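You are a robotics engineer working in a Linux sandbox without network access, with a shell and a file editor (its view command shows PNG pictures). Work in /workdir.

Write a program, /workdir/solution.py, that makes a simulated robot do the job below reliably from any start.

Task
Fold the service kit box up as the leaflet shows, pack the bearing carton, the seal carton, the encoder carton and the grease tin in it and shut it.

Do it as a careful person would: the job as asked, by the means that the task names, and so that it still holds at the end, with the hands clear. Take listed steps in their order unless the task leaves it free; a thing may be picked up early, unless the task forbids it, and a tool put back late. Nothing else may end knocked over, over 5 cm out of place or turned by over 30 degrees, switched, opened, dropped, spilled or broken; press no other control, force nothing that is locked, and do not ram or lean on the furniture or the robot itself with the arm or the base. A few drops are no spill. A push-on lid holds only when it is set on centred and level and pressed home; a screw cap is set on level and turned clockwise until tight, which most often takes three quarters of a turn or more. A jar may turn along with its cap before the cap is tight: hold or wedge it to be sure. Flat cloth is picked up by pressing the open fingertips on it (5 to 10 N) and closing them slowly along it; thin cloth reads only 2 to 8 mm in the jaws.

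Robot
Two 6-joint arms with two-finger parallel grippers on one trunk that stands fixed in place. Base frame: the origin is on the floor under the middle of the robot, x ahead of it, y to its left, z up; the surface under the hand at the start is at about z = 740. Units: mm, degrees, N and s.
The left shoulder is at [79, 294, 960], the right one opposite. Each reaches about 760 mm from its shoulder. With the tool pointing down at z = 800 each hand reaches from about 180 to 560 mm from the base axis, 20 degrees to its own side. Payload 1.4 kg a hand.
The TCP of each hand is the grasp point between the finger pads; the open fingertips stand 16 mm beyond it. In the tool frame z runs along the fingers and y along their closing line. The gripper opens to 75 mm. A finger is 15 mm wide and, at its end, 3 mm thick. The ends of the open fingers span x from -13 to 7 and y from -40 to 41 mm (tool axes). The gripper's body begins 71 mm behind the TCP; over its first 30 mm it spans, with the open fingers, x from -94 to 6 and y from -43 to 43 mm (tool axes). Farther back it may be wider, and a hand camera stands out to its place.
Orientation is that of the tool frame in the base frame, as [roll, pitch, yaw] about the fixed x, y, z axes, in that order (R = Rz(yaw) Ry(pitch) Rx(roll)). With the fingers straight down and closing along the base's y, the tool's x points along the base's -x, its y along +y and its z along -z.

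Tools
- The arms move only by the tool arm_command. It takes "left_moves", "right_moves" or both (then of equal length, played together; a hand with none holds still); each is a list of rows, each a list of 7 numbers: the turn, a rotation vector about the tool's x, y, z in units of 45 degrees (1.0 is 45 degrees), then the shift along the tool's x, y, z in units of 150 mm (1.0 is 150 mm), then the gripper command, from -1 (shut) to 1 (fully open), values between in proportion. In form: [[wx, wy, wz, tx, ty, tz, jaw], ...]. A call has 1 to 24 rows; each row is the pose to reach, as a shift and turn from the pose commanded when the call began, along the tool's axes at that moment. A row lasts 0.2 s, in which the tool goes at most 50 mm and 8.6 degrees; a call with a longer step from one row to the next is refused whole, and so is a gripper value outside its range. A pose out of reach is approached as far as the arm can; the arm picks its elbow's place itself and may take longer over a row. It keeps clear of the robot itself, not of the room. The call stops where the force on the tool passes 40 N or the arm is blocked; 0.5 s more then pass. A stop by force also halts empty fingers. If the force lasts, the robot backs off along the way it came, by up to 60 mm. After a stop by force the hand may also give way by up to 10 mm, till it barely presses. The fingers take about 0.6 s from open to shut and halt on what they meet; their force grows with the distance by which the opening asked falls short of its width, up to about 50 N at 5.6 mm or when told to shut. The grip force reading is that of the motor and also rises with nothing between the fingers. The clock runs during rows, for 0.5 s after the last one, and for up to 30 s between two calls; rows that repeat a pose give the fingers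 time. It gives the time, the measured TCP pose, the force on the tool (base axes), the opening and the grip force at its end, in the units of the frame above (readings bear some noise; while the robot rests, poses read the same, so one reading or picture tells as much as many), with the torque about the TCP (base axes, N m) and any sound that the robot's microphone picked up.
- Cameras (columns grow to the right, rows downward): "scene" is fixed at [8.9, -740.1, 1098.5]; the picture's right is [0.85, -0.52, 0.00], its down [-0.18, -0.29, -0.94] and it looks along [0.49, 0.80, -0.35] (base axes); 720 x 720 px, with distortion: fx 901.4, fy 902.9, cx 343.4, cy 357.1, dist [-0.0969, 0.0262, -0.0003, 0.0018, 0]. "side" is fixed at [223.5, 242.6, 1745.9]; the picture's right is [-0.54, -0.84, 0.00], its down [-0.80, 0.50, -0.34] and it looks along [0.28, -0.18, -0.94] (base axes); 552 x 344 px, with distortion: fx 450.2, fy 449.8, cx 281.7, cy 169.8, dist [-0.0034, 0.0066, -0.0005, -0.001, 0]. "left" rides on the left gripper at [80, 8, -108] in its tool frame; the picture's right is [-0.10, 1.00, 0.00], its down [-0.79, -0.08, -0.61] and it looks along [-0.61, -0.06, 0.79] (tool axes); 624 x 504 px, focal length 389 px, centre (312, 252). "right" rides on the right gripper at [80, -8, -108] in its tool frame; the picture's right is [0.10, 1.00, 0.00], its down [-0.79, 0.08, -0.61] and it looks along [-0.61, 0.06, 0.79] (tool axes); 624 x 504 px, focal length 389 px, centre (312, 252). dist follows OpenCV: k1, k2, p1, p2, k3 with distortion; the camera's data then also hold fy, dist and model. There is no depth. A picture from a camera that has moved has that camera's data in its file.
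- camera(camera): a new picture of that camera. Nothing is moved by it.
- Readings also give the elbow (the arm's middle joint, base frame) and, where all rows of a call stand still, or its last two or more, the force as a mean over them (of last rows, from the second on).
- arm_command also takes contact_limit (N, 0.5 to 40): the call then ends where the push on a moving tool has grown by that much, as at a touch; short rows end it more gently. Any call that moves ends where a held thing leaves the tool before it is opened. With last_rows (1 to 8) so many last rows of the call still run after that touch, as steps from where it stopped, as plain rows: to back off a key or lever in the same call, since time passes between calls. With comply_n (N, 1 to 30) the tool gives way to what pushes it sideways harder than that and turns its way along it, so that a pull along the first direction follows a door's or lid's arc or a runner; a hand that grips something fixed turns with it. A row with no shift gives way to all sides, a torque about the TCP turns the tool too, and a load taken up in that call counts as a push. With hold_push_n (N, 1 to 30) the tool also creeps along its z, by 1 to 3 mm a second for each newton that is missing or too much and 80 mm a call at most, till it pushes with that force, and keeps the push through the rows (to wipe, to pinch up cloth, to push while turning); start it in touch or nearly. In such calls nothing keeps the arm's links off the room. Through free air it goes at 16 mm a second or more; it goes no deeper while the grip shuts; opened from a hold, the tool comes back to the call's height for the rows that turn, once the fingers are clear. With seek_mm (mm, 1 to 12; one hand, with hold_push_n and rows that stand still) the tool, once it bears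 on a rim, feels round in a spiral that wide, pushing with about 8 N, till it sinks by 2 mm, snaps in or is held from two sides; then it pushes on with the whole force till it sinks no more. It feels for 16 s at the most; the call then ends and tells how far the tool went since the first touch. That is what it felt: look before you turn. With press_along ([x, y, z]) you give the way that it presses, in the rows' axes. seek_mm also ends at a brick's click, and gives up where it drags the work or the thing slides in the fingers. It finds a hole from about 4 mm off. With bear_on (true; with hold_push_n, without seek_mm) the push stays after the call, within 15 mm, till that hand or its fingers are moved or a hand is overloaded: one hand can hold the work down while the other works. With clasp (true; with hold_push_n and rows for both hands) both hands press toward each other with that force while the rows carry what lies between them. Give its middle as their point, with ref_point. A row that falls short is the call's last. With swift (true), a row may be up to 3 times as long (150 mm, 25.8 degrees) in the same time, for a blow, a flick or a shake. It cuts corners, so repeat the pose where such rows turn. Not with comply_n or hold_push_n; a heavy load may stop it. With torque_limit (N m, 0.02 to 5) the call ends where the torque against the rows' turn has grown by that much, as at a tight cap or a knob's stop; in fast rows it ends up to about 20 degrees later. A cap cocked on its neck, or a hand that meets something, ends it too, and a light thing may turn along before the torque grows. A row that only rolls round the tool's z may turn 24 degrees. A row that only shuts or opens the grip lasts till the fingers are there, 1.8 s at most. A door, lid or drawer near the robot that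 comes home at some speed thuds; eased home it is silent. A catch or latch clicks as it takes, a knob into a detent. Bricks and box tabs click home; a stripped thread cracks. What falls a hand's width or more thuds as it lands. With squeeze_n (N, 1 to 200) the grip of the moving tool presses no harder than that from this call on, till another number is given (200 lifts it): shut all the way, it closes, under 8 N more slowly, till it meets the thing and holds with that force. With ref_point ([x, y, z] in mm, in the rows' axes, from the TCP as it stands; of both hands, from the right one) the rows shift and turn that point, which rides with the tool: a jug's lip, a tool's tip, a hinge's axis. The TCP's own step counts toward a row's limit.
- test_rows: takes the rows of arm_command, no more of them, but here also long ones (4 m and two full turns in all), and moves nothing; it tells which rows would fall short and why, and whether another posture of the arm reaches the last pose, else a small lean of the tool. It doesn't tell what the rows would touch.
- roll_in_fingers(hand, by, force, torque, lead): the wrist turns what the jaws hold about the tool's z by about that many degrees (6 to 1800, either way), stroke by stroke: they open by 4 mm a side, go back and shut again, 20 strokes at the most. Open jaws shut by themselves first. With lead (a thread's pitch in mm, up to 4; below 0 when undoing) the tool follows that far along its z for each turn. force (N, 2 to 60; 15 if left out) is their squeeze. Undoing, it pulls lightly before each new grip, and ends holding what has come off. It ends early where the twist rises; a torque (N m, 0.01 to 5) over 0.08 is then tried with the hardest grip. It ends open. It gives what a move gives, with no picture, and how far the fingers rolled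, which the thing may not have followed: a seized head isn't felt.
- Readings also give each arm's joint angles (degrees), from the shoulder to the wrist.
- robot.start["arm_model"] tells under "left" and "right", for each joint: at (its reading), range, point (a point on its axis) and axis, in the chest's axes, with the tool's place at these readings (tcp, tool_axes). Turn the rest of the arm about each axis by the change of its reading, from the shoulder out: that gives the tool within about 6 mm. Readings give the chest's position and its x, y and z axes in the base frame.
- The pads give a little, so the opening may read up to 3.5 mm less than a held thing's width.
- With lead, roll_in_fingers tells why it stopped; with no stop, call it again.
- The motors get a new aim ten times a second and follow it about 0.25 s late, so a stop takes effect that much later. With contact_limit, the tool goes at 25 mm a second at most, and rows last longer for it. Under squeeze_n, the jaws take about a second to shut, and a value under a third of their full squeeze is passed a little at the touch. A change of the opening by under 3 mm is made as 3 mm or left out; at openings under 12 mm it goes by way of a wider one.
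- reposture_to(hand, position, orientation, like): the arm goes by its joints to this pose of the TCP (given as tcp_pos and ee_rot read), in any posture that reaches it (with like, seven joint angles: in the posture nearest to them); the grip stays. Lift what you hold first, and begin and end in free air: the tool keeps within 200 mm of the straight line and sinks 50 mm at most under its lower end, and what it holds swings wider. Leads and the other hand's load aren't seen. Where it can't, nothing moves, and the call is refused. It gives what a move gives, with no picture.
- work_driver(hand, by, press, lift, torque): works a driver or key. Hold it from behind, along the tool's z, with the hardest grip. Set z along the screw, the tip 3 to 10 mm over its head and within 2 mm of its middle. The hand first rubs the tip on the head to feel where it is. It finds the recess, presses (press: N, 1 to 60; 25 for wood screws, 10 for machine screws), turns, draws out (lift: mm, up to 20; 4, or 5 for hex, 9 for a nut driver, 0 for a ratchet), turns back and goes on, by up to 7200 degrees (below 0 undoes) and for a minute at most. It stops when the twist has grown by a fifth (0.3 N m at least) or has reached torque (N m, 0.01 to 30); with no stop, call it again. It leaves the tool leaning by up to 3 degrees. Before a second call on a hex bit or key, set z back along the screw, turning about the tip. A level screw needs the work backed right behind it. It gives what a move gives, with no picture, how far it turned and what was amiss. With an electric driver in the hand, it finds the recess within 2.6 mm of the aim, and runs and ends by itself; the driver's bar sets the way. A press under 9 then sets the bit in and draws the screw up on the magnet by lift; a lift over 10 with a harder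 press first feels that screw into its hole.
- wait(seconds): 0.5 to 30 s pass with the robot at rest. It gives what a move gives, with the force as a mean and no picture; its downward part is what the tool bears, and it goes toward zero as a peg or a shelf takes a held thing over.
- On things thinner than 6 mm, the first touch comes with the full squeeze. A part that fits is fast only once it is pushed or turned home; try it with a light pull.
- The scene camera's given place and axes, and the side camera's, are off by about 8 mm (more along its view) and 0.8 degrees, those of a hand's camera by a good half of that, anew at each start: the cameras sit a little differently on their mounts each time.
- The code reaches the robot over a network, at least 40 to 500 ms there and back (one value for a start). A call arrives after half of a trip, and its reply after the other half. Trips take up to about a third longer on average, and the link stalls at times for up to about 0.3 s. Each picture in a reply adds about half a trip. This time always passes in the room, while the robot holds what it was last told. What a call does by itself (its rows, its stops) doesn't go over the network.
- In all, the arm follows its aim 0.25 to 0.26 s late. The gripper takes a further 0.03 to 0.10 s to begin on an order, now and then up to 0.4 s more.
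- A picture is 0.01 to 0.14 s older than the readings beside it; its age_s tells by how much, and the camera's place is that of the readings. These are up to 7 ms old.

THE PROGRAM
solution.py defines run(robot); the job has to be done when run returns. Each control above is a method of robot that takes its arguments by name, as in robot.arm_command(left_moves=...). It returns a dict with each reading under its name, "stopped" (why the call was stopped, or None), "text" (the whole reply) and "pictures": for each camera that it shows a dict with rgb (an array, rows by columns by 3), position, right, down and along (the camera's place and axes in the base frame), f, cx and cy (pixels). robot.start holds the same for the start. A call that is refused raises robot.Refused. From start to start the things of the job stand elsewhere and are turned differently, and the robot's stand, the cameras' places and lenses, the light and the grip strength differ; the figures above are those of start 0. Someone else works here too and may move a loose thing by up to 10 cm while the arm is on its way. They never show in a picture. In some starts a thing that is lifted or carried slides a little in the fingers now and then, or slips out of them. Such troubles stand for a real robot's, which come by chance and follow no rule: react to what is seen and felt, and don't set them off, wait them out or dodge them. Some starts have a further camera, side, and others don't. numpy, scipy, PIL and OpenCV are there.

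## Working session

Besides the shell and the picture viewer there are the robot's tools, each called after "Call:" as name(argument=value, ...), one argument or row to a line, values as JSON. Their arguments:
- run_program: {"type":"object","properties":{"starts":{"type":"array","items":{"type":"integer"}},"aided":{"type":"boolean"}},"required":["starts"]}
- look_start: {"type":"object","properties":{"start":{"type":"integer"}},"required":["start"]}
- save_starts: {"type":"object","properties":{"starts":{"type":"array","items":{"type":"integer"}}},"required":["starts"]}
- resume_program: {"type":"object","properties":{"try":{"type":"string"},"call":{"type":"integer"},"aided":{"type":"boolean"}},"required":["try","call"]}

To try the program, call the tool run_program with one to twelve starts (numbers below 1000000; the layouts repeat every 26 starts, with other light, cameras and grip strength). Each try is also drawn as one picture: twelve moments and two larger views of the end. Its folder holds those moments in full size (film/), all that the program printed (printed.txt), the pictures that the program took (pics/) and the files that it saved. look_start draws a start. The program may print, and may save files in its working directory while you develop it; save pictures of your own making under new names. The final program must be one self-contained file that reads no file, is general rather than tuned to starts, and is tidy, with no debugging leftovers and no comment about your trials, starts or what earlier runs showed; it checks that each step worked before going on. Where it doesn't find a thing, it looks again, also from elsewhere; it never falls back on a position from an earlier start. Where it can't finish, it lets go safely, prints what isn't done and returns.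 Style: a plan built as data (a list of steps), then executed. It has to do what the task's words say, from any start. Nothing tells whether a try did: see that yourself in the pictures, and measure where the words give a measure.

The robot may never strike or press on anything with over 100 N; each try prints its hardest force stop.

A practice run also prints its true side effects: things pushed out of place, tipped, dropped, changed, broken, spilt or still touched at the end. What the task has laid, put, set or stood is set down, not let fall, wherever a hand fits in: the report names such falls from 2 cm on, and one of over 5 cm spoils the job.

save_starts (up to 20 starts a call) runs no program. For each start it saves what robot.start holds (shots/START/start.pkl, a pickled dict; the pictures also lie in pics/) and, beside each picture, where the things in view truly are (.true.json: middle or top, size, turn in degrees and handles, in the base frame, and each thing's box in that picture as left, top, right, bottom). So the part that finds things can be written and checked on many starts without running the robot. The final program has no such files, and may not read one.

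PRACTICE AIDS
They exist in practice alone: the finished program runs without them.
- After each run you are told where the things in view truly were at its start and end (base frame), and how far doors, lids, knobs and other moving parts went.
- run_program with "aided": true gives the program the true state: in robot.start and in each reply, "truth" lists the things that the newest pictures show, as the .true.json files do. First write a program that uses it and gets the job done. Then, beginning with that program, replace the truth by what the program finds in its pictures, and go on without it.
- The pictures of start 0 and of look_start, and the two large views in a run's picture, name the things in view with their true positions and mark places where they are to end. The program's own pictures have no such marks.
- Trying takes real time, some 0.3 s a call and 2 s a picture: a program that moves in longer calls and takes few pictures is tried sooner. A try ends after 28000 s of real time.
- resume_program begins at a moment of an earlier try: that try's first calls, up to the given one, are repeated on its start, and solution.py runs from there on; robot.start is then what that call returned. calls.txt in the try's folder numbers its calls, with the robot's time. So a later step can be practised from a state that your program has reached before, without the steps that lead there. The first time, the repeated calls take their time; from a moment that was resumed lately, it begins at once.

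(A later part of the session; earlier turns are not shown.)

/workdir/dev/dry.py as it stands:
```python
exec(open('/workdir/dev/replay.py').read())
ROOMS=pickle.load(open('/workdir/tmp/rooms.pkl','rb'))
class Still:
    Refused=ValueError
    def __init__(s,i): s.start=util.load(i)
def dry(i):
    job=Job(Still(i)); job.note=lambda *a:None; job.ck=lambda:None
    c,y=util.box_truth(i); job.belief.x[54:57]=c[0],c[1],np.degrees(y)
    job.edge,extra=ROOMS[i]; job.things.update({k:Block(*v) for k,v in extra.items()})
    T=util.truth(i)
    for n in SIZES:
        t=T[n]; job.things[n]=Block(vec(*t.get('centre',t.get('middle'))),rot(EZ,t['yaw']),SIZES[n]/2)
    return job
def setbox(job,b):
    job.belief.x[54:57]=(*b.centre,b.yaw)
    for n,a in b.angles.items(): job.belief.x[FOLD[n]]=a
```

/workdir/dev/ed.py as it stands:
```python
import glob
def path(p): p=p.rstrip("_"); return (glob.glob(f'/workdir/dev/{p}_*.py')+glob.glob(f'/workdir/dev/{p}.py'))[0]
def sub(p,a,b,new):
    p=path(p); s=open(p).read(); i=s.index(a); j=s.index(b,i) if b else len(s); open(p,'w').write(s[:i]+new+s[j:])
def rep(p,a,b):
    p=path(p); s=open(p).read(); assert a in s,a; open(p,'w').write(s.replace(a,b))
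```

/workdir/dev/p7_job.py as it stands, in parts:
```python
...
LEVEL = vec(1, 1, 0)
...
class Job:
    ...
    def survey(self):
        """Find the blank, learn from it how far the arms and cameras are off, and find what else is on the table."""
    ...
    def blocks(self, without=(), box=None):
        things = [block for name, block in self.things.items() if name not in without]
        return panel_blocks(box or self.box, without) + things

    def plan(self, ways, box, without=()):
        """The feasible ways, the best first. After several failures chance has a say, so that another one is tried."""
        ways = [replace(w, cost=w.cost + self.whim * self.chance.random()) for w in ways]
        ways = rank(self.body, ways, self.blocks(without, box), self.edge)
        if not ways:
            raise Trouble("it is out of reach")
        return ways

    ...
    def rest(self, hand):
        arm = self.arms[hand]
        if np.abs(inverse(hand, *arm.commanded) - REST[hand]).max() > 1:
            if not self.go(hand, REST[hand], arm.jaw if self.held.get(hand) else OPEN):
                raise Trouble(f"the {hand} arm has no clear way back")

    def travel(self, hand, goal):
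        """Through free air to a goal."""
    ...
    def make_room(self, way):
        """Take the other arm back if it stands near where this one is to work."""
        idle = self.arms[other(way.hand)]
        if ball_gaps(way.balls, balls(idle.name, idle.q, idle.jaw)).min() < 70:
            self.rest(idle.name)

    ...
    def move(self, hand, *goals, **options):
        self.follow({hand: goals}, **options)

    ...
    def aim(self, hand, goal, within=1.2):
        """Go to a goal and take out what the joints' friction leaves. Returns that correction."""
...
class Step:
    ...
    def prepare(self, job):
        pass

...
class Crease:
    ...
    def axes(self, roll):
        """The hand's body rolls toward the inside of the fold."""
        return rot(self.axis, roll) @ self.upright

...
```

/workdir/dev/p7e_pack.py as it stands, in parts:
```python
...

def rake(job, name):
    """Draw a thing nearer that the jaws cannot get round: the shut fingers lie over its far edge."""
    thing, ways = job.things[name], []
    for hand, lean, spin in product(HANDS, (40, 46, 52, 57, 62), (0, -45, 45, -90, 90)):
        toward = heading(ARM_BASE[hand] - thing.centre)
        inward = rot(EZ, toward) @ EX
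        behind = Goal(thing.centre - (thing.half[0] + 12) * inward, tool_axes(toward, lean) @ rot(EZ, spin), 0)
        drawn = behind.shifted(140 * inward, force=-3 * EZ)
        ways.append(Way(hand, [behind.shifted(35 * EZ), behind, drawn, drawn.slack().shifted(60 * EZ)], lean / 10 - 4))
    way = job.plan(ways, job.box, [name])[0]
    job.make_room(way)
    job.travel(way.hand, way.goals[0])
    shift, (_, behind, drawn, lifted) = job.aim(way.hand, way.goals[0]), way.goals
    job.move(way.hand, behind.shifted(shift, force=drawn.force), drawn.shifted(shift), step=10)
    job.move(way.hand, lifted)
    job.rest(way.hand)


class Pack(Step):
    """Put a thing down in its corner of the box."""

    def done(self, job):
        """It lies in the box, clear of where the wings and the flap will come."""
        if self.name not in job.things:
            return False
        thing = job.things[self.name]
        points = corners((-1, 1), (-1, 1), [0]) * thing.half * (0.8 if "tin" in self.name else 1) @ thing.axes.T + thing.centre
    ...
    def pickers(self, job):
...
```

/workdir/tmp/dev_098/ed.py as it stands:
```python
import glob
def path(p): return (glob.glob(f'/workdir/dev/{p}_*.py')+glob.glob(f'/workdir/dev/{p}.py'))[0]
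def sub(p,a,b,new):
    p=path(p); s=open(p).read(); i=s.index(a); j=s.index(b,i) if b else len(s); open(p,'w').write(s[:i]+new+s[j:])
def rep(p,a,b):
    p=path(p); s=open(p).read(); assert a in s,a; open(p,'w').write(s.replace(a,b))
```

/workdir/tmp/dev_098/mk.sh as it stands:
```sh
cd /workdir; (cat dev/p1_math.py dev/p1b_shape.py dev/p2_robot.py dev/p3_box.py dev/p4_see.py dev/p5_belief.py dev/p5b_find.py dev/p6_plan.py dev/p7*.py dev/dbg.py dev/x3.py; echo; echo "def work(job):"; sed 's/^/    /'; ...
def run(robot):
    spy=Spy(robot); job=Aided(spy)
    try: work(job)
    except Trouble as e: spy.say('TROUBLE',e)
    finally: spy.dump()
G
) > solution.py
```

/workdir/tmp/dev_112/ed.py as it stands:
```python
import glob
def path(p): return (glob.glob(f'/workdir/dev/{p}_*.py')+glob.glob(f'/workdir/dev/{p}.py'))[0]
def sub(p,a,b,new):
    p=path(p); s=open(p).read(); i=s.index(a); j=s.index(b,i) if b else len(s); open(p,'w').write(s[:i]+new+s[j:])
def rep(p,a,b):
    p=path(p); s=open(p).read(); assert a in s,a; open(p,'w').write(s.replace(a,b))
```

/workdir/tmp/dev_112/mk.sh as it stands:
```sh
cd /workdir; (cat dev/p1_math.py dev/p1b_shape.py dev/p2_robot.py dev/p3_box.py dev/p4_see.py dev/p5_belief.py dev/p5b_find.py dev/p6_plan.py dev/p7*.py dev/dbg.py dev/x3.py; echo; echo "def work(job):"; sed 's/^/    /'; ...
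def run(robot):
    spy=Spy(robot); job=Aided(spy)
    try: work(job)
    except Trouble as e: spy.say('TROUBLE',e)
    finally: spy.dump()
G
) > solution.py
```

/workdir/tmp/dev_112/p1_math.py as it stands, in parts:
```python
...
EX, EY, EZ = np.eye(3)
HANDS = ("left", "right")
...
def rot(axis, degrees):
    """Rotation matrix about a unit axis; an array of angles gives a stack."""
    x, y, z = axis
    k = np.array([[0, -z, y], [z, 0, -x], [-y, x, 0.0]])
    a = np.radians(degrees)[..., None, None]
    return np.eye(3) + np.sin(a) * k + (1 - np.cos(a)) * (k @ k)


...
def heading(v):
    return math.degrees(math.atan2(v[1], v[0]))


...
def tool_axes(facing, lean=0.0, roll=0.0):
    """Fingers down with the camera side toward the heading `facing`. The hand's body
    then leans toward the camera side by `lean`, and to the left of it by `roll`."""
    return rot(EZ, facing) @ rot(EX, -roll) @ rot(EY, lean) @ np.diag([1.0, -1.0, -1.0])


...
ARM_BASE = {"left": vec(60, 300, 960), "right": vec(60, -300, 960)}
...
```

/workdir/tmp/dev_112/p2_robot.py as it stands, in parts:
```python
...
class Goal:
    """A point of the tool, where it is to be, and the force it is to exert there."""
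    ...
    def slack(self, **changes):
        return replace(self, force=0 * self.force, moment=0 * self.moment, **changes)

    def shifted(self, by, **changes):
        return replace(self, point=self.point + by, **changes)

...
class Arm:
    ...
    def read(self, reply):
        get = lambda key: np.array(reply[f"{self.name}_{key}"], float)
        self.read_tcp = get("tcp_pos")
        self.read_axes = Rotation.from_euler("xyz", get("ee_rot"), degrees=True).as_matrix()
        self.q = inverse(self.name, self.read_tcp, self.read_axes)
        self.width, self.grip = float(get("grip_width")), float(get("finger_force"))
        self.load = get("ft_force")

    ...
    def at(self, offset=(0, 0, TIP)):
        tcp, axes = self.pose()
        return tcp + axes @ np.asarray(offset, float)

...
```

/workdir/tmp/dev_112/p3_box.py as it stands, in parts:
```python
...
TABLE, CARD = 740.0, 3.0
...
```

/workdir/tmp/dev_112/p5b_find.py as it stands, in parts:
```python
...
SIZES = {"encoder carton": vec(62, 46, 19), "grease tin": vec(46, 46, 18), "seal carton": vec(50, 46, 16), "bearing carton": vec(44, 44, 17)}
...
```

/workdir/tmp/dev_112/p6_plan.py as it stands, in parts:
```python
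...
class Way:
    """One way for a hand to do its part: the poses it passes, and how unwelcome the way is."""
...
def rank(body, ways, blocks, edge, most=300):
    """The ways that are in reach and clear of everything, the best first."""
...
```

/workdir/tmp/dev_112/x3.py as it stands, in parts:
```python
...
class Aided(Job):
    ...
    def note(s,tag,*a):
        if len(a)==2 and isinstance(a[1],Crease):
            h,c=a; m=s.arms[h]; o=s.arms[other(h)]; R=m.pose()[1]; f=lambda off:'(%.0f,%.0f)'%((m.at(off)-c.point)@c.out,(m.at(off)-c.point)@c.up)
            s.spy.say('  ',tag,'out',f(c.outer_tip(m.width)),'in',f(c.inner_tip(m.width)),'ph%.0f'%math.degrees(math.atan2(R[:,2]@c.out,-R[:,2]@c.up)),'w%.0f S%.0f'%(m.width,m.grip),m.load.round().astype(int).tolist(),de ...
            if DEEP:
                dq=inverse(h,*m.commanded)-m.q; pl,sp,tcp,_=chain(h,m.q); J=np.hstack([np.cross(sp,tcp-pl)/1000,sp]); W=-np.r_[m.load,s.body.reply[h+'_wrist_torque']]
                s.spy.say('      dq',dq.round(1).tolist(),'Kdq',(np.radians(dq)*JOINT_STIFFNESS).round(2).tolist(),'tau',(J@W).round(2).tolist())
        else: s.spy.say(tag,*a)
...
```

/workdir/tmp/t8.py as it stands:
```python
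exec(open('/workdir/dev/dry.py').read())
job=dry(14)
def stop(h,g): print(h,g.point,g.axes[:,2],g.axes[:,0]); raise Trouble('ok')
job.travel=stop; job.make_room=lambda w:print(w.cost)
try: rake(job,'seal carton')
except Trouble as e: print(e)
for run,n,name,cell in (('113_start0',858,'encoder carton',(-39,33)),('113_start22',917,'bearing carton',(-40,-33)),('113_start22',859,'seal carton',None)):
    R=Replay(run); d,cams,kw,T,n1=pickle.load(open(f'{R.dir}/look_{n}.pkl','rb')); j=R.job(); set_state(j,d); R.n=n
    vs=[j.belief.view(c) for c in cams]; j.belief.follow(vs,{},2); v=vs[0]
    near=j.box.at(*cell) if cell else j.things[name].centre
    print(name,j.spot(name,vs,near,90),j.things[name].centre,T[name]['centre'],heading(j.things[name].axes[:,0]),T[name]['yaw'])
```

View /workdir/runs/114_start17/film.png

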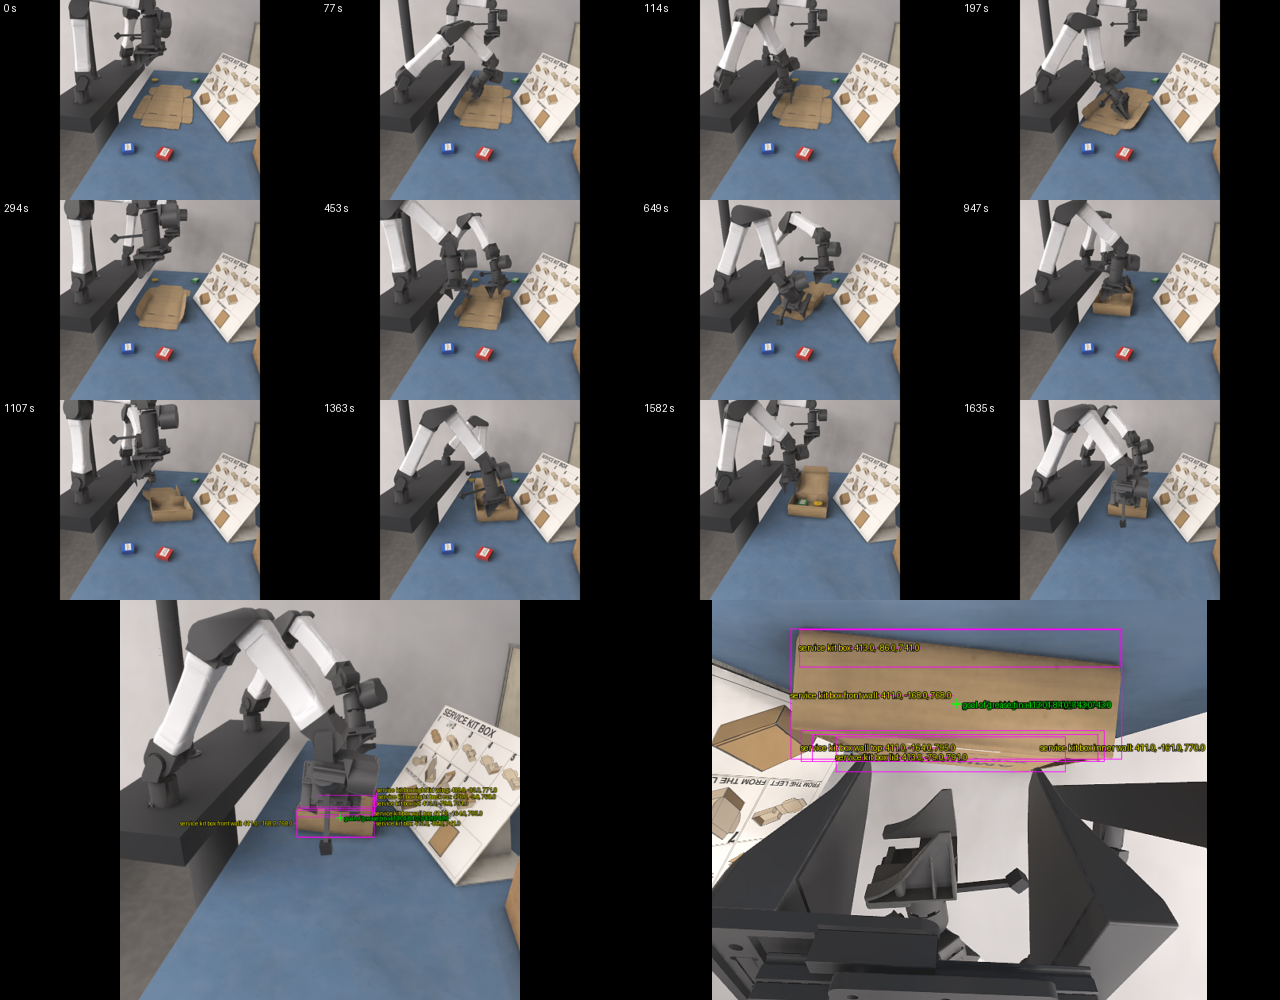

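```bash
cd /workdir; nproc; cat dev/p5b_find.py; cat > tmp/t9.py <<'E'
exec(open('/workdir/dev/dry.py').read())
job=dry(14); thing=job.things['seal carton']; print(thing.centre,heading(thing.axes[:,0]),thing.half, job.things['leaflet'].centre)
hand='right'; toward=heading(ARM_BASE[hand]-thing.centre); inward=rot(EZ,toward)@EX; print(toward)
for over in (0,5,10):
  for z in (8,12):
    ways=[]
    for lean,spin in product(range(50,80,3),range(-120,121,15)):
        g=Goal(thing.centre*LEVEL+(TABLE+z)*EZ-(thing.half[0]+over)*inward,tool_axes(toward,lean)@rot(EZ,spin),0)
        ways.append(Way(hand,[g],0,(lean,spin)))
    r=rank(job.body,ways,job.blocks(['seal carton']),job.edge)
    print(over,z,[(w.detail,round(w.cost,1)) for w in r[:6]])
for i in range(26):
    j=dry(i); print(i,[int(min(np.linalg.norm((t.centre-ARM_BASE[h])[:2]) for h in HANDS)) for n,t in j.things.items() if n in SIZES],end='; ')
E
python3 tmp/t9.py
```

```text
2


# ------------------------------------------------- the rest of the table top

SIZES = {"encoder carton": vec(62, 46, 19), "grease tin": vec(46, 46, 18), "seal carton": vec(50, 46, 16), "bearing carton": vec(44, 44, 17)}
LEAFLET_WIDTH, LEAFLET_LENGTH, LEAFLET_LEAN = 420.0, 297.0, 30.0


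def table_edge(views):
    """The x at which the table begins."""
    xs, ys = np.arange(120.0, 480, 2), np.arange(-480.0, 481, 8)
    table, grey = (sum(view.from_above(view.kinds[kind], xs, ys).sum(1) for view in views) for kind in ("table", "grey"))
    return xs[np.cumsum(table / (table + grey + 1) - 0.35).argmin()]


def find_leaflet(views, edge):
    """The leaflet's foot is where white begins beyond the table's colour."""
    across = (-LEAFLET_WIDTH / 2, LEAFLET_WIDTH / 2)
    solids = [(1, corners([0], across, (0, 60)) @ rot(EY, LEAFLET_LEAN).T), (-1, corners((-30, 0), across, [0]))]
    sights = []
    for view in views:
        white = view.kinds["grey"] & (view.light > np.median(view.light[view.kinds["table"]]) + 0.35)
        sights.append((view, white * 1.0 - view.kinds["table"]))
    centre, yaw, _ = locate(sights, solids, vec(edge + 330, 0), np.arange(-36.0, 37, 3), 260, 5)
    axes = rot(EZ, yaw) @ rot(EY, LEAFLET_LEAN)
    return Block(vec(*centre, TABLE) + axes @ vec(60, 0, LEAFLET_LENGTH / 2), axes, vec(64, LEAFLET_WIDTH / 2 + 6, LEAFLET_LENGTH / 2))


def find_thing(views, name, near, span, level):
    """A carton or the tin that lies on a level, by its colour and shape. None if it is not seen."""
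    half, round_ = SIZES[name] / 2, "tin" in name
    rim = [(cosd(a), sind(a), z) for a in range(0, 360, 15) for z in (1.5, 2)]
    solid = (rim if round_ else corners((-1, 1), (-1, 1), (0, 2))) * half + (level - TABLE) * EZ
    around = lambda yaw, turn, step: yaw + np.arange(-turn, turn + 1.0, step) if not round_ else [0.0]
    sights = [(view, view.kinds[name]) for view in views]
    centre, _, _ = locate(sights, [(-0.3, solid * (2, 2, 1)), (1, solid)], near[:2], around(0, 90, 30), span, 4)
    best, found = 0.0, None
    for view in views:
        evidence = view.evidence(name)
        if view.from_above(evidence > 0, *(c + np.arange(-50.0, 51, 4) for c in centre)).sum() > 25:
            place, yaw, _ = locate([(view, evidence)], [(1, solid)], centre, around(0, 90, 6), 36, 2)
            place, yaw, share = locate([(view, evidence)], [(1, solid)], place, around(yaw, 6, 1.5), 5, 0.7)
            sharpness = view.camera.focal[0] / np.linalg.norm(view.camera.position - vec(*place, TABLE))
            if share > 0.25 and share ** 2 * sharpness > best:
                best, found = share ** 2 * sharpness, Block(vec(*place, level + half[2]), rot(EZ, yaw), half)
    return found
[ 766. -225.  748.] -146.0 [25. 23.  8.] [803.8 131.2 838.6]
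-173.9360806758285
0 8 [((62, -90), np.float64(0.9)), ((62, 90), np.float64(0.9)), ((62, 75), np.float64(1.0)), ((62, -75), np.float64(1.0)), ((59, 90), np.float64(1.1)), ((59, -90), np.float64(1.1))]
0 12 [((62, -90), np.float64(0.6)), ((62, 90), np.float64(0.6)), ((65, -75), np.float64(0.7)), ((65, 75), np.float64(0.7)), ((62, 75), np.float64(0.8)), ((62, -75), np.float64(0.8))]
5 8 [((62, -90), np.float64(1.4)), ((62, 90), np.float64(1.4)), ((65, -75), np.float64(1.5)), ((65, 75), np.float64(1.5)), ((65, -90), np.float64(1.7)), ((65, 90), np.float64(1.7))]
5 12 [((65, 90), np.float64(1.0)), ((65, -90), np.float64(1.0)), ((65, 75), np.float64(1.0)), ((65, -75), np.float64(1.0)), ((62, -90), np.float64(1.0)), ((62, 90), np.float64(1.0))]
10 8 [((65, 90), np.float64(2.4)), ((65, -90), np.float64(2.4)), ((65, -75), np.float64(2.6)), ((65, 75), np.float64(2.6)), ((62, -90), np.float64(2.8)), ((62, 90), np.float64(2.8))]
10 12 [((65, -90), np.float64(1.6)), ((65, 90), np.float64(1.6)), ((68, 75), np.float64(1.8)), ((68, -75), np.float64(1.8)), ((65, 75), np.float64(2.0)), ((65, -75), np.float64(2.0))]
0 [401, 656, 325, 406]; 1 [325, 445, 369, 383]; 2 [407, 545, 564, 415]; 3 [550, 282, 394, 195]; 4 [390, 538, 553, 347]; 5 [415, 332, 535, 591]; 6 [381, 257, 268, 450]; 7 [310, 395, 494, 385]; 8 [364, 589, 344, 408]; 9 [511, 508, 385, 297]; 10 [531, 408, 257, 637]; 11 [386, 282, 493, 297]; 12 [456, 340, 273, 601]; 13 [449, 334, 670, 532]; 14 [446, 441, 709, 429]; 15 [347, 494, 412, 496]; 16 [276, 408, 432, 254]; 17 [495, 205, 403, 278]; 18 [394, 357, 560, 407]; 19 [484, 283, 518, 335]; 20 [313, 450, 491, 505]; 21 [657, 361, 395, 482]; 22 [194, 337, 318, 419]; 23 [303, 523, 414, 388]; 24 [448, 479, 384, 543]; 25 [545, 434, 551, 356]; 
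```

```bash
cd /workdir; cat > tmp/e2.py <<'E'
from ed import *
sub('p7e','def rake(','class Pack','''def rake(job, name):
    """Draw a thing nearer that the jaws cannot get round: the shut fingers lie over its far edge."""
    thing, ways = job.things[name], []
    for hand, lean, spin, beyond in product(HANDS, range(40, 69, 3), (0, -45, 45, -75, 75), (4, 9, 14)):
        toward = heading(ARM_BASE[hand] - thing.centre)
        inward = rot(EZ, toward) @ EX
        behind = Goal(thing.centre + 3 * EZ - (thing.half[0] + beyond) * inward, tool_axes(toward, lean) @ rot(EZ, spin), 0)
        drawn = behind.shifted(100 * inward, force=-2 * EZ)
        ways.append(Way(hand, [behind.shifted(30 * EZ), behind, drawn, drawn.slack().shifted(50 * EZ)], lean / 15 - beyond / 10))
    way = job.plan(ways, job.box, [name])[0]
    job.note("rake", way.hand, way.cost, way.goals[1].axes[:, 2], way.goals[1].point)
    job.make_room(way)
    job.travel(way.hand, way.goals[0])
    shift, (_, behind, drawn, lifted) = job.aim(way.hand, way.goals[0]), way.goals
    job.move(way.hand, behind.shifted(shift, force=drawn.force), drawn.shifted(shift), step=10)
    job.note("raked", job.arms[way.hand].at(), job.arms[way.hand].load)
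    job.move(way.hand, lifted)
    job.rest(way.hand)


''')
E
cd dev; PYTHONPATH=. python3 ../tmp/e2.py; cd ..; python3 tmp/t8.py 2>&1 | head -3; cat > tmp/b2.txt <<'E'
job.survey()
for k in range(3):
    step=Pack('seal carton'); step.prepare(job); t=job.things[step.name]
    job.note(t.centre,job.spy.T[step.name]['centre'],len(rank(job.body,step.pickers(job),job.blocks([step.name]),job.edge)))
E
bash dev/mk.sh < tmp/b2.txt; python3 -c "import solution"
```

```text
4.98883067133849
right [ 794.8 -221.9  781. ] [ 0.9  0.1 -0.4] [-0.2  0.9 -0.2]
ok
```

Call:
run_program(
  starts=[14],
  aided=true,
)

```text
start 14: the program ran to its end; ended at 79 s after 39 calls; force stops 0; side effects: none; picture: runs/115_start14/film.png
truly, at the start (base frame, mm): service kit box middle [469.0, -101.0, 741.0], turned -8.0 degrees; bearing carton middle [482.0, -379.0, 748.0], turned 46.0 degrees; service kit box inside top [470.0, -99.0, 743.0], turned -8.0 degrees; seal carton middle [766.0, -225.0, 748.0], turned -146.0 degrees; encoder carton middle [486.0, 433.0, 749.0], turned -159.0 degrees; grease tin middle [501.0, 300.0, 749.0], turned 55.0 degrees; service kit box left front ear middle [337.0, -190.0, 741.0], turned to -0.0 degrees (shut 90.0, open 0.0); service kit box left side middle [352.0, -84.0, 741.0], turned to 0.0 degrees (shut 90.0, open 0.0); service kit box front wall middle [454.0, -208.0, 741.0], turned to -0.0 degrees (shut 90.0, open 0.0); service kit box wall top middle [450.0, -238.0, 741.0], turned to -0.0 degrees (shut 90.0, open 0.0); service kit box inner wall middle [445.0, -267.0, 741.0], turned to -0.0 degrees (shut 90.0, open 0.0); service kit box left lid wing middle [394.0, 127.0, 741.0], turned to 0.0 degrees (shut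 90.0, open 0.0); service kit box left back ear middle [368.0, 22.0, 741.0], turned to 0.0 degrees (shut 90.0, open 0.0); service kit box right front ear middle [571.0, -224.0, 741.0], turned to -0.0 degrees (shut 90.0, open 0.0); service kit box back wall middle [485.0, 6.0, 741.0], turned to -0.0 degrees (shut 90.0, open 0.0); service kit box right side middle [586.0, -118.0, 741.0], turned to 0.0 degrees (shut 90.0, open 0.0)
truly, at the end (base frame, mm): service kit box middle [469.0, -101.0, 741.0], turned -8.0 degrees; bearing carton middle [482.0, -379.0, 748.0], turned 46.0 degrees; service kit box inside top [470.0, -99.0, 743.0], turned -8.0 degrees; seal carton middle [722.0, -232.0, 748.0], turned -140.0 degrees; encoder carton middle [486.0, 433.0, 749.0], turned -159.0 degrees; grease tin middle [501.0, 300.0, 749.0], turned 55.0 degrees; service kit box left lid wing middle [394.0, 127.0, 741.0], turned to 0.0 degrees (shut 90.0, open 0.0); service kit box lid middle [500.0, 108.0, 741.0], turned to 0.0 degrees (shut 90.0, open 0.0); service kit box left back ear middle [368.0, 22.0, 741.0], turned to 0.0 degrees (shut 90.0, open 0.0); service kit box lid flap middle [514.0, 206.0, 741.0], turned to 0.0 degrees (shut 90.0, open 0.0); service kit box back wall middle [485.0, 6.0, 741.0], turned to -0.0 degrees (shut 90.0, open 0.0); service kit box right lid wing middle [606.0, 96.0, 741.0], turned to 0.0 degrees (shut 90.0, open 0.0); service kit box left side middle [352.0, -84.0, 741.0], turned to 0.0 degrees (shut 90.0, open 0.0); service kit box right back ear middle [602.0, -11.0, 741.0], turned to 0.0 degrees (shut 90.0, open 0.0); service kit box inner wall middle [445.0, -267.0, 741.0], turned to -0.0 degrees (shut 90.0, open 0.0); service kit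 box left front ear middle [337.0, -190.0, 741.0], turned to -0.0 degrees (shut 90.0, open 0.0)
truly, parts that move: service kit box left front ear turns from 90 (shut) to 0 (open) degrees: -0 at the start, -0 to -0 on the way, -0 at the end; service kit box left side turns from 90 (shut) to 0 (open) degrees: 0 at the start, 0 to 0 on the way, 0 at the end; service kit box front wall turns from 90 (shut) to 0 (open) degrees: -0 at the start, -0 to -0 on the way, -0 at the end; service kit box wall top turns from 90 (shut) to 0 (open) degrees: -0 at the start, -0 to -0 on the way, -0 at the end; service kit box inner wall turns from 90 (shut) to 0 (open) degrees: -0 at the start, -0 to -0 on the way, -0 at the end; service kit box left lid wing turns from 90 (shut) to 0 (open) degrees: 0 at the start, 0 to 0 on the way, 0 at the end; service kit box left back ear turns from 90 (shut) to 0 (open) degrees: 0 at the start, 0 to 0 on the way, 0 at the end; service kit box right front ear turns from 90 (shut) to 0 (open) degrees: -0 at the start, -0 to -0 on the way, -0 at the end
```

```bash
cd /workdir; cat runs/115_start14/trace.txt | cut -c1-260; cat dev/p7b_fold.py
```

```text
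16 survey box 470,-102,-8 d(1,-1,-0.1)  edge 300.0 [(432, 1), (235, 1), (118, 18), (576, 1), (101, 8), (142, 0), (27, 0), (93, 0), (142, 4), (257, 0), (175, 0), (123, 0)] [('l', [798.0, 136.0]), ('e', [-5.0, -4.0]), ('g', [-2.0, 0.0]), ('s', [-1.0, 2.0]), ('b'
16 CHECKPOINT 16
20 rake right 4.929687632508871 [ 0.8934546   0.09782442 -0.43837115] [ 794.8277203  -219.54365045  751.        ]
25 raked [ 703.08331677 -228.70057053  761.09315929] [2.8 0.4 0.2]
31 [ 718.7 -235.3  748. ] [722.0, -232.0, 748.0] 1
35 [ 718.7 -235.3  748. ] [722.0, -232.0, 748.0] 1
39 [ 718.7 -235.3  748. ] [722.0, -232.0, 748.0] 1


# ------------------------------------------------- the sides, wings and flap

STARTED = 30.0


def flap_of(name):
    """How far a panel's edge is from its crease, and the places along the crease where it can be worked."""
    return {"side": (WALL, (-55, -28, 0, 28, 55)), "wing": (43.8, (205, 228, 250)),
            "flap": (44.4, (-30, 0, 30))}[name[:4]]


def over_foot(crease, foot, height, roll=0.0):
    return Goal(foot + height * crease.up, crease.axes(roll), OPEN, crease.inner_tip(OPEN))


class Pinch(Step):
    """The inner finger stands on the parent panel. The outer one is squeezed to the panel's
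    edge and takes it up as the hand rolls."""
    comfort = 3.5

    @staticmethod
    def path(crease, inside, begin, turn):
        """As the hand rolls, the inner finger slides to the crease."""
        length, path = flap_of(crease.name)[0], []
        below = min(length * sind(begin), 16)
        for angle in np.linspace(begin, begin + turn, 10):
            foot = crease.point - inside * np.interp(angle - begin, (10, 35), (1, 0.2)) * crease.out + CARD / 2 * crease.up
            span = crease.point + length * crease.ray(angle) - CARD / 2 * crease.ray(angle + 90) - foot
            width = math.sqrt(span @ span - below ** 2)
            roll = math.degrees(math.atan2(span @ crease.up, span @ crease.out) - math.atan2(below, width))
            lift = crease_moment(crease.name, angle - 0.7 * begin) / length * crease.ray(angle + 90)
            force = -24 * crease.up - np.interp(roll, (-2, 10), (2, 6)) * crease.out
            path.append(Goal(foot, crease.axes(roll), 0, crease.inner_tip(width), force, np.cross(span, lift) / 1000))
        return [replace(path[0], moment=np.cross(12 * crease.out, path[0].force) / 1000)] + path[1:]

    def foothold(self, begin):
        """How far inside the crease the inner finger comes down."""
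        return max(11 + begin / 3, 60 - flap_of(self.name)[0])

    def workers(self, job, box):
        (length, places), ways = flap_of(self.name), []
        for (hand, crease, cost), turn in product(stances(box, self.name, places), (52, 40)):
            path = [replace(g, jaw=length + 10) for g in self.path(crease, self.foothold(0), 10, turn)]
            goals = [over_foot(crease, path[0].point, h, -2.3) for h in (70, 0)] + path[:3] + path[-1:]
            ways.append(Way(hand, goals, cost + (52 - turn) / 20, (crease, turn)))
        return ways

    def act(self, job, way):
        job.approach(way)
        hand, arm, length, turn = way.hand, job.arms[way.hand], flap_of(self.name)[0], way.detail[1]
        begin, crease = max(job.box.angles[self.name], 0), way.detail[0].on(job.box)
        foot = self.path(crease, self.foothold(begin), begin, turn)[0].point
        shift = job.aim(hand, over_foot(crease, foot, 8 + length * sind(begin), -2.3)) * LEVEL
        stand = over_foot(crease, foot + shift, 0, -2.3)
        both = replace(stand, force=-13 * crease.up, moment=np.cross(25 * crease.out, -13 * crease.up) / 1000)
        job.land(hand, stand, both)
        job.move(hand, replace(both, jaw=0, offset=crease.inner_tip(length + self.foothold(0) + 1), force=both.force - 2 * crease.out), hold=2, squeeze_n=5)
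        job.note("touch", hand, crease)
        if arm.width > length * cosd(begin) + 3:
            path = self.path(crease, arm.width - length * cosd(begin), begin, turn)
            shift = (arm.at(crease.inner_tip(arm.width)) - path[0].point) * LEVEL
            job.move(hand, path[0].shifted(shift), step=12)
            for part in (path[:1], path[1:]):
                if not job.body.move(hand, *(g.shifted(shift) for g in part), turn=6, step=30, squeeze_n=18):
                    break
                job.note("roll", hand, crease)
        foot = arm.at(crease.inner_tip(arm.width))
        job.move(hand, replace(over_foot(crease, foot, 0, 15), force=-5 * crease.up), *(over_foot(crease, foot, h) for h in (8, 70)))
        job.look(hand, folds={self.name: (begin - 5, 80)})


@dataclass
class Fold(Step):
    """The inner finger stands on the parent panel. The jaws close on a panel that has been started, first on its
    edge and then on its outer face, so that their opening sets its angle. It is taken as far as `end`."""
    end: float = 135.0
    comfort = 1.4

    def path(self, crease, inside, begin):
        length, foot, path = flap_of(crease.name)[0], crease.point - inside * crease.out + CARD / 2 * crease.up, []
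        for angle in np.linspace(begin, self.end if inside > 40 else min(self.end, 135), 9):
            roll = np.interp(angle, (begin, max(begin + 35, 110), 150, 172), (0, 38, 38, 30))
            line, face = crease.ray(roll), crease.ray(angle - 90)
            width = ((crease.point - foot) @ face + CARD / 2) / (line @ face) + 1.5 * sind(roll)
            if angle - roll < 90:
                width = (crease.point + length * crease.ray(angle) + CARD / 2 * face - foot) @ line
            width, (weight, pull) = min(width, OPEN), (20, 2) if angle < 115 else (16, 5)
            path.append(Goal(foot, crease.axes(roll), width - 1.5, crease.inner_tip(width), -weight * crease.up - pull * crease.out))
        return path

    def reach_in(self, angle):
        """How far inside the crease the inner finger can stand while the outer one clears the panel's edge."""
        return min(OPEN - 8 - flap_of(self.name)[0] * cosd(angle), 48)

    def workers(self, job, box):
        ways, begin = [], max(box.angles[self.name], 35)
        for hand, crease, cost in stances(box, self.name, flap_of(self.name)[1]):
            path = self.path(crease, self.reach_in(begin), begin)
            ways.append(Way(hand, [over_foot(crease, path[0].point, 70), path[0], path[3], path[5], path[-1]], cost, crease))
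        return ways

    def act(self, job, way):
        job.approach(way)
        hand, begin, crease = way.hand, job.box.angles[self.name], way.detail.on(job.box)
        foot = self.path(crease, self.reach_in(begin), begin)[0].point
        shift = job.aim(hand, over_foot(crease, foot, flap_of(self.name)[0] * sind(begin) + 8)) * LEVEL
        stand = over_foot(crease, foot + shift, 0)
        job.land(hand, stand, replace(stand, force=-10 * crease.up))
        landed = job.arms[hand].at(stand.offset)
        path = self.path(crease, (crease.point - landed) @ crease.out, begin)
        path, back = [g.shifted(crease.axis * ((landed - g.point) @ crease.axis)) for g in path], []
        job.note("stand", hand, crease)
        for part in (path[:1], path[1:3], path[3:5], path[5:7], path[7:8], path[8:], path[8:]):
            if not job.body.move(hand, *part, step=20, turn=4, squeeze_n=30):
                break
            job.note("at w%.1f" % part[-1].jaw, hand, crease)
            back = [replace(part[0], force=0.75 * part[0].force)] + back[:2]
        job.move(hand, *back, replace(over_foot(crease, path[0].point, 0), force=-4 * crease.up),
                 *(over_foot(crease, path[0].point + 6 * crease.out, height) for height in (10, 75)))
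        job.look(hand, folds={self.name: (begin - 5, 110)})


class Press(Step):
    """The shut fingers push a standing side far over, so that it stays upright. The other hand holds the box down."""

    def goal(self, crease, rest, angle):
        """From where its ears meet the flat walls, a side resists more and more."""
        moment = crease_moment(self.name, angle) * np.clip((angle - rest) / 55, 0, 1) + 22 * max(angle - 136, 0)
        lever, off, normal = np.interp(angle, (90, 130), (38, 43)), 4.5 + 14 * sind(max(100 - angle, 0)), crease.ray(angle + 90)
        return Goal(crease.point + lever * crease.ray(angle) - off * normal, crease.axes(-6), 0, tip_point(crease.lean), moment / lever * normal)

    def done(self, job):
        """Each try gains less than the one before, and the rolled wall can pull the rest."""
        return job.box.angles[self.name] > self.least - 2 * self.tries

    def beside(self, crease, rest):
        return self.goal(crease, rest, rest).shifted(12 * crease.out)

    def creases(self):
        return {self.name: (60, 100), tuple(family(self.name)[1:]): (-35, 0)}

    def workers(self, job, box):
        ways, rest = [], box.angles[self.name]
        for hand, crease, cost in stances(box, self.name, flap_of(self.name)[1]):
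            beside = self.beside(crease, rest)
            ways.append(Way(hand, [beside.shifted(45 * EZ), beside, *(self.goal(crease, rest, a) for a in (100, 130, 155))], cost, crease))
        return ways

    def helpers(self, job, box):
        inward = -Crease(box, self.name, 0).out
        far = np.sign(inward @ box.axes[:, 0])
        return pin_ways(box, [(far * u, v, 16) for u in (0, 45) for v in (-110, -40, 40, 110)], 8 * inward)

    def mismatch(self, worker, helper):
        return ((helper.detail[1] - worker.detail.stance[0]) / 90) ** 2

    def act(self, job, worker, helper):
        hand, down = worker.hand, pin(job, helper)
        job.approach(worker)
        rest, crease = job.box.angles[self.name], worker.detail.on(job.box)
        end, beside = overfold(self.angle) + (rest > 76) * min(self.angle - rest, 6), self.beside(crease, rest)
        shift = job.aim(hand, beside)
        for angle in (*np.arange(rest + 10, end - 5, 12), end, end):
            shift = shift + 0.7 * np.clip(braced(job, hand, [self.goal(crease, rest, angle)], shift, down, step=15), -15, 15)
            job.note("%.0f" % angle, hand, crease)
        eased = self.goal(crease, rest, 115).slack()
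        job.follow({hand: [self.goal(crease, rest, 130), eased, eased.shifted(45 * EZ)], helper.hand: [down]}, step=20)
        job.look(hand, folds=self.creases())
        unpin(job, helper.hand, down)


# ----------------------------------------------------------------- the ears

class Twist(Step):
    """Pinch an ear and twist it in, while the other hand holds the box down."""

    def goal(self, box, grip, angle, jaw):
        """The fingers come down along the crease and lie on both faces of the ear."""
        camera, lean = grip
        crease = Crease(box, self.name, 119 * np.sign(PANELS[self.name].outline[0, 0]))
        down, ray = -np.sign(crease.axis[2]) * crease.axis, crease.ray(angle)
        axes = np.column_stack([camera * ray, camera * np.cross(down, ray), down]) @ rot(EY, -lean)
        return Goal(crease.point + 40 * ray, axes, jaw)

    def creases(self):
        return {self.name: (-15, 115), PANELS[self.name].parent: (70, 98)}

    def sweep(self, box, ahead):
        """Where the twist begins and ends. The jaws may come down `ahead` of the ear, which their closing then turns."""
        rest = box.angles[self.name]
        return rest + ahead, overfold(self.angle) + (rest > 45) * min((self.angle - rest) / 2, 10)

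    def workers(self, job, box):
        ways = []
        for ahead, camera, lean in product((0, 25)[:1 + (box.angles[self.name] < 45)], (1, -1), (-30, -15, 0, 15, 30)):
            begin, end = self.sweep(box, ahead)
            turns = (begin, 45 + ahead), (max(begin, 45), 3), (self.angle, 26), (110, 3), (end, 3)
            goals = [self.goal(box, (camera, lean), *turn) for turn in turns]
            goals = [goals[0].shifted(65 * EZ), *goals, goals[2].shifted(65 * EZ)]
            ways += [Way(hand, goals, ahead / 60 + abs(lean) / 60, ((camera, lean), ahead)) for hand in HANDS]
        return ways

    def helpers(self, job, box):
        return pin_ways(box, [(u, -np.sign(PANELS[self.name].pivot[1]) * v, 14) for u in (-45, 0, 45) for v in (30, 110, 160)])

    def mismatch(self, worker, helper):
        return np.linalg.norm(helper.goals[-1].point - worker.goals[3].point) / 300

    def act(self, job, worker, helper):
        hand, (grip, ahead), down = worker.hand, worker.detail, pin(job, helper)
        job.approach(worker)
        (begin, end), eased = self.sweep(job.box, ahead), self.angle + 18
        at = partial(self.goal, job.box, grip)
        astride = at(begin, 45 + ahead)
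        shift = job.aim(hand, astride.shifted(34 * EZ))
        job.move(hand, astride.shifted(shift), step=15)
        job.move(hand, astride.shifted(shift, jaw=0), hold=3, squeeze_n=30)
        job.note("  pinched", job.arms[hand].width)
        job.move(hand, *[at(angle, 0) for angle in np.linspace(begin, end, int(end - begin) // 8 + 1)], turn=8.4, hold=12)
        job.note("  twisted", job.arms[hand].width, job.arms[hand].load.round(), job.spy.angles())
        job.move(hand, *[at(angle, 0) for angle in np.linspace(end, eased, 7)], turn=8.4)
        job.move(hand, at(eased, 26), at(eased, 26), at(self.angle, 26), at(self.angle, 26).shifted(65 * EZ))
        job.look(hand, folds=self.creases())
        unpin(job, helper.hand, down)
```

```bash
cd /workdir; cat dev/p7c_hem.py
```

```text
# ----------------------------------------------------- the rolled front wall
# Its state is the front wall's angle and the curl: the sum of the two creases of its top.
# The first of these is the softer one and bends first.

FRONT_PANELS = ("front", "top", "inner", "side+", "side-", "front ear+", "front ear-")


def curled(box, wall, curl):
    top = min(0.83 * curl, 88)
    return box.folded({"front": wall, "top": top, "inner": curl - top})


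class FrontStep(Step):
    """The helping hand holds the floor down behind the working one."""

    def helpers(self, job, box):
        spots = [(u, v, np.clip(800 / (HALF_V - v) + 4, 12, 21)) for u, v in product((-45, -15, 15, 45), (-5, 20, 45))]
        return pin_ways(box, spots, 14 * box.axes[:, 1])

    def creases(self):
        return {"front": (10, 92), ("top", "inner"): (15, 92)}

    def spoilt(self, job):
        return False

    def mismatch(self, worker, helper):
        return (helper.detail[1] / 45) ** 2 + ((helper.detail[0] - worker.detail.stance[0]) / 50) ** 2


class Curl(FrontStep):
    """The outer finger's pad pushes on the inner wall's edge and takes it off the table, by `least` millimetres."""
    EDGE_V, JAW = -192.2, 40.0
    # How the three creases bend as the edge goes up, and the push that this takes.
    SHAPES = ((0, 0, 0, 8), (6, 6, 6, 10), (10, 14, 12, 11), (11, 26, 15, 11), (11, 38, 16, 9), (11, 50, 17, 7), (10, 60, 18, 5))

    def path(self, box, crease):
        """The push aims at the front wall's crease, so that the three panels buckle and don't rise as one."""
        path, rest = [], max(box.angles["top"] + box.angles["inner"], 0)
        for wall, top, inner, push in self.SHAPES:
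            shape = box.folded({"front": wall + max(box.angles["front"], 0), "top": top + rest * (1 - top / 90), "inner": inner})
            edge = shape.on("inner", crease.stance[0], self.EDGE_V, -CARD / 2)
            force = push * (crease.point - edge) / np.linalg.norm(crease.point - edge) + 2 * EZ * (0 < top < 10)
            point = edge - np.clip(self.edge_height(box), 0, 22) * EZ
            path.append(Goal(point, crease.axes(0.4 * top - 10), self.JAW, crease.outer_tip(self.JAW), force))
        return [path[0].slack().shifted(11 * crease.out)] + path

    def edge_height(self, box):
        return box.on("inner", 0, self.EDGE_V, -CARD / 2)[2] - TABLE

    def progress(self, job):
        return self.edge_height(job.box)

    def done(self, job):
        return super().done(job) and job.box.angles["top"] + job.box.angles["inner"] > 20 - 4 * self.tries

    def touched(self):
        return family("front")

    def creases(self):
        return {"front": (0, 25), "top": (0, 55)}

    def workers(self, job, box):
        ways = []
        for hand, crease, cost in stances(box, "front", (-15, 0, 15), (-20, -8, 8, 20, 32)):
            path = self.path(box, crease)
            ways.append(Way(hand, [path[0].shifted(60 * EZ), *path[:2], path[-1]], cost, crease))
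        return ways

    def act(self, job, worker, helper):
        hand, down = worker.hand, pin(job, helper)
        job.approach(worker)
        crease = worker.detail.on(job.box)
        beside, *path = self.path(job.box, crease)
        shift = job.aim(hand, beside.shifted(6 * EZ)) * LEVEL
        job.move(hand, beside.shifted(shift, force=-4 * EZ), step=8)
        braced(job, hand, [replace(path[0], force=path[0].force - 3 * EZ)], shift, down, step=10, hold=2)
        job.note("touch", hand, crease)
        for part in (path, path[-1:]):
            shift = shift + 0.8 * np.clip(braced(job, hand, part, shift, down, step=20), -12, 12)
            job.note("", hand, crease)
        away = replace(worker.goals[0], point=beside.point + 85 * EZ + 15 * crease.out)
        job.follow({hand: [path[-1].slack().shifted(15 * crease.out), away], helper.hand: [down]}, step=45)
        job.look(hand, folds=self.creases())
        unpin(job, helper.hand, down)


class Hoist(FrontStep):
    """Take the inner wall by its faces, curl it over, and draw the front wall up by it."""

    @staticmethod
    def path(box, crease):
        def goal(wall, curl):
            point = curled(box, wall, curl).on("inner", crease.stance[0], -ROLL_V - 30)
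            return Goal(point, crease.axes(np.clip(wall + curl - 90, -58, 18)), 0)

        first = box.angles["front"], box.angles["top"] + box.angles["inner"]
        return [goal(*shape) for shape in (first, (10, 60), (8, 80), (5, 108), (25, 90), (45, 66), (62, 50), (45, 47), (30, 46))]

    def done(self, job):
        angles = job.box.angles
        return angles["front"] > self.least and angles["top"] + angles["inner"] > 33

    def outcome(self, box):
        return curled(box, self.angle, 46)

    def workers(self, job, box):
        ways = []
        for hand, crease, cost in stances(box, "front", (-15, 0, 15), (-20, -8, 8, 20, 32)):
            path = self.path(box, crease)
            goals = [drawn_back(path[0], 60), drawn_back(path[0], 0), path[3], path[6], drawn_back(path[-1], 45)]
            ways.append(Way(hand, goals, cost, crease))
        return ways

    def act(self, job, worker, helper):
        hand, down = worker.hand, pin(job, helper)
        job.approach(worker)
        path = self.path(job.box, worker.detail.on(job.box))
        shift = job.aim(hand, drawn_back(path[0], 35))
        job.move(hand, drawn_back(path[0], 0).shifted(shift), step=20)
        job.move(hand, path[0].shifted(shift), hold=3, squeeze_n=40)
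        for part in (path[1:4], path[3:4], path[4:7], path[6:7]):
            shift = shift + 0.8 * np.clip(braced(job, hand, part, shift, down), -20, 20)
            job.note("", hand, worker.detail)
        job.move(hand, *path[7:], *(drawn_back(path[-1], by) for by in (0, 0, 45)))
        job.look(hand, folds={"front": (0, 50), "top": (20, 60)})
        unpin(job, helper.hand, down)


class Roll(FrontStep):
    """Stand the front wall up, roll its inner wall in over the ears, and press the tabs home."""
    LEAN = -20.0
    # The hand's roll, the outer fingertip's height, the opening, and how hard the hand pushes inward and down.
    CLOSING = ((-66, 36, 66, 8, 2), (-54, 31, 62, 6, 3), (-43, 29, 59, 3, 4), (-30, 26, 54, 1, 6), (-16, 23, 47, 1, 8),
               (-4, 20, 37, 3, 10), (0, 15, 30, 5, 12), (0, 9, 25, 6, 14))
    # The opening, the squeeze that brings the tabs over their slots, and the press on the wall's top.
    LATCHING = ((0, 50, 0), (0, 13, 0), (0, 13, 12), (0, 13, 22), (0, 13, 33), (15, 13, 30), (24, 13, 26))

    @staticmethod
    def raising(box, crease):
        """The outer fingertip stands the front wall up, while the inner one passes over the inner wall."""
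        path, rest = [], np.clip(box.angles["front"], 22, 60)
        for wall in [*np.linspace(rest, 80, 8), 85]:
            normal, push = crease.ray(wall + 90), min(0.16 * (wall - rest), 0.06 * wall + 1.7)
            force = push * (normal - np.interp(wall, (45, 65), (0, 0.45)) * crease.ray(wall))
            path.append(Goal(crease.point + 45 * crease.ray(wall) - 1.5 * normal, crease.axes(-61 - wall / 12), OPEN, crease.outer_tip(OPEN), force))
        return [path[0].shifted(40 * crease.out)] + path

    def closing(self, crease):
        """The outer fingertip backs the front wall. The hand rolls about it and the jaws close,
        so that the inner fingertip bears on the inner wall's face and takes it round and down over the ears."""
        path = []
        for roll, high, width, inward, press in self.CLOSING:
            outer, axes = crease.point + high * EZ + CARD * crease.out, crease.axes(roll)
            span = axes @ (crease.inner_tip(width) - crease.outer_tip(width))
            force = -max(inward, 7 * bool(self.tries)) * crease.out - press * EZ
            path.append(Goal(outer, axes, width, crease.outer_tip(width), force, np.cross(span, -press * EZ) / 1000))
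        return path

    def latching(self, box, crease, jaw, press=0.0):
        """The hand leans over till its body bears on the wall's top."""
        axes, tips, heel = Crease(box, "front", *crease.stance[:2], self.LEAN).axes(0), vec(-5, 0, TIP), vec(-94, 0, -71)
        lever = axes @ (heel - tips)
        return Goal(crease.point + (WALL + 3 - lever[2]) * EZ - 3.5 * crease.out, axes, jaw, tips,
                    -press * EZ - 4 * crease.out, np.cross(lever, -press * EZ) / 1000)

    def touched(self):
        return FRONT_PANELS

    def outcome(self, box):
        return box.folded({**dict.fromkeys(FRONT_PANELS, 89.5), "top": 81, "inner": 98})

    def progress(self, job):
        return 0.0

    def done(self, job):
        return job.box.angles["front"] > 84 and job.box.angles["top"] + job.box.angles["inner"] > 165

    def workers(self, job, box):
        ways = []
        for camera, lean, hand in product((1, -1), (-8, 0, 8, 20, 32), HANDS):
            crease = Crease(box, "front", -40 * camera, camera, lean)
            up, close = self.raising(box, crease), self.closing(crease)
            goals = [up[0].shifted(20 * EZ + 15 * crease.out), up[1], up[-1], close[0], close[4], close[-1],
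                     self.latching(box, crease, 10, 30), wall_grip(crease, self.outcome(box), 40).shifted(60 * EZ)]
            ways.append(Way(hand, goals, abs(lean) / 60, crease))
        return ways

    def act(self, job, worker, helper):
        hand, arm, down = worker.hand, job.arms[worker.hand], pin(job, helper)
        job.approach(worker)
        box, crease = job.box, worker.detail.on(job.box)

        def check():
            tip = arm.at(crease.outer_tip(arm.width)) - crease.point
            if tip[2] > WALL - 2 or tip @ crease.out < -8:
                raise Trouble("the fingertip has slipped over the wall's top")

        start, *path = self.raising(box, crease)
        shift, turn = job.aim(hand, start), 0.0
        for goal in path:
            shift = shift + 0.6 * braced(job, hand, [goal], shift, down, step=12)
            job.note("", hand, crease)
        job.ck()
        job.body.sounds.clear()
        for goal in self.closing(crease):
            for _ in range(3):
                check()
                told = goal.shifted(shift, axes=rot(crease.axis, turn) @ goal.axes)
                job.follow({hand: [told], helper.hand: [bracing(down, goal.force)]}, step=15, squeeze_n=35)
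                miss, lag = job.miss(hand, goal), turn_of(goal.axes @ arm.pose()[1].T) @ crease.axis
                shift, turn = np.clip(shift + 0.5 * miss, -30, 30), np.clip(turn + 0.6 * lag, -14, 14)
                job.note("w%.0f" % goal.jaw, hand, crease)
                if np.radians(lag) * goal.jaw - miss[2] < 5 and miss @ crease.out > -5:
                    break
        check()
        job.ck()
        leant = self.latching(box, crease, 25).shifted(5 * EZ)
        job.follow({hand: [goal.slack().shifted(shift * LEVEL / 2), leant], helper.hand: [down]}, step=15)
        shift = np.clip(job.miss(hand, leant), -8, 8) * LEVEL
        job.note("leant", hand, crease)
        for jaw, squeeze, press in 4 * self.LATCHING:
            if "click" not in job.body.sounds:
                job.body.move(hand, self.latching(box, crease, jaw, press).shifted(shift), step=15, hold=4 if squeeze > 20 else 1, squeeze_n=squeeze)
                job.note("w%d s%d p%d" % (jaw, squeeze, press), hand, crease)
        latched = "click" in job.body.sounds
        job.belief.fast = FRONT_PANELS * latched
        for name in job.belief.fast:
            job.belief.assume([FOLD[name]], self.outcome(box).angles[name], 0.5)
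        free = self.latching(box, crease, 40).slack().shifted(shift)
        job.move(hand, replace(free, jaw=arm.jaw), free, free, worker.goals[-1])
        unpin(job, helper.hand, down)
        if latched:
            job.look(hand, "scene")
        else:
            job.review(self.creases())
```

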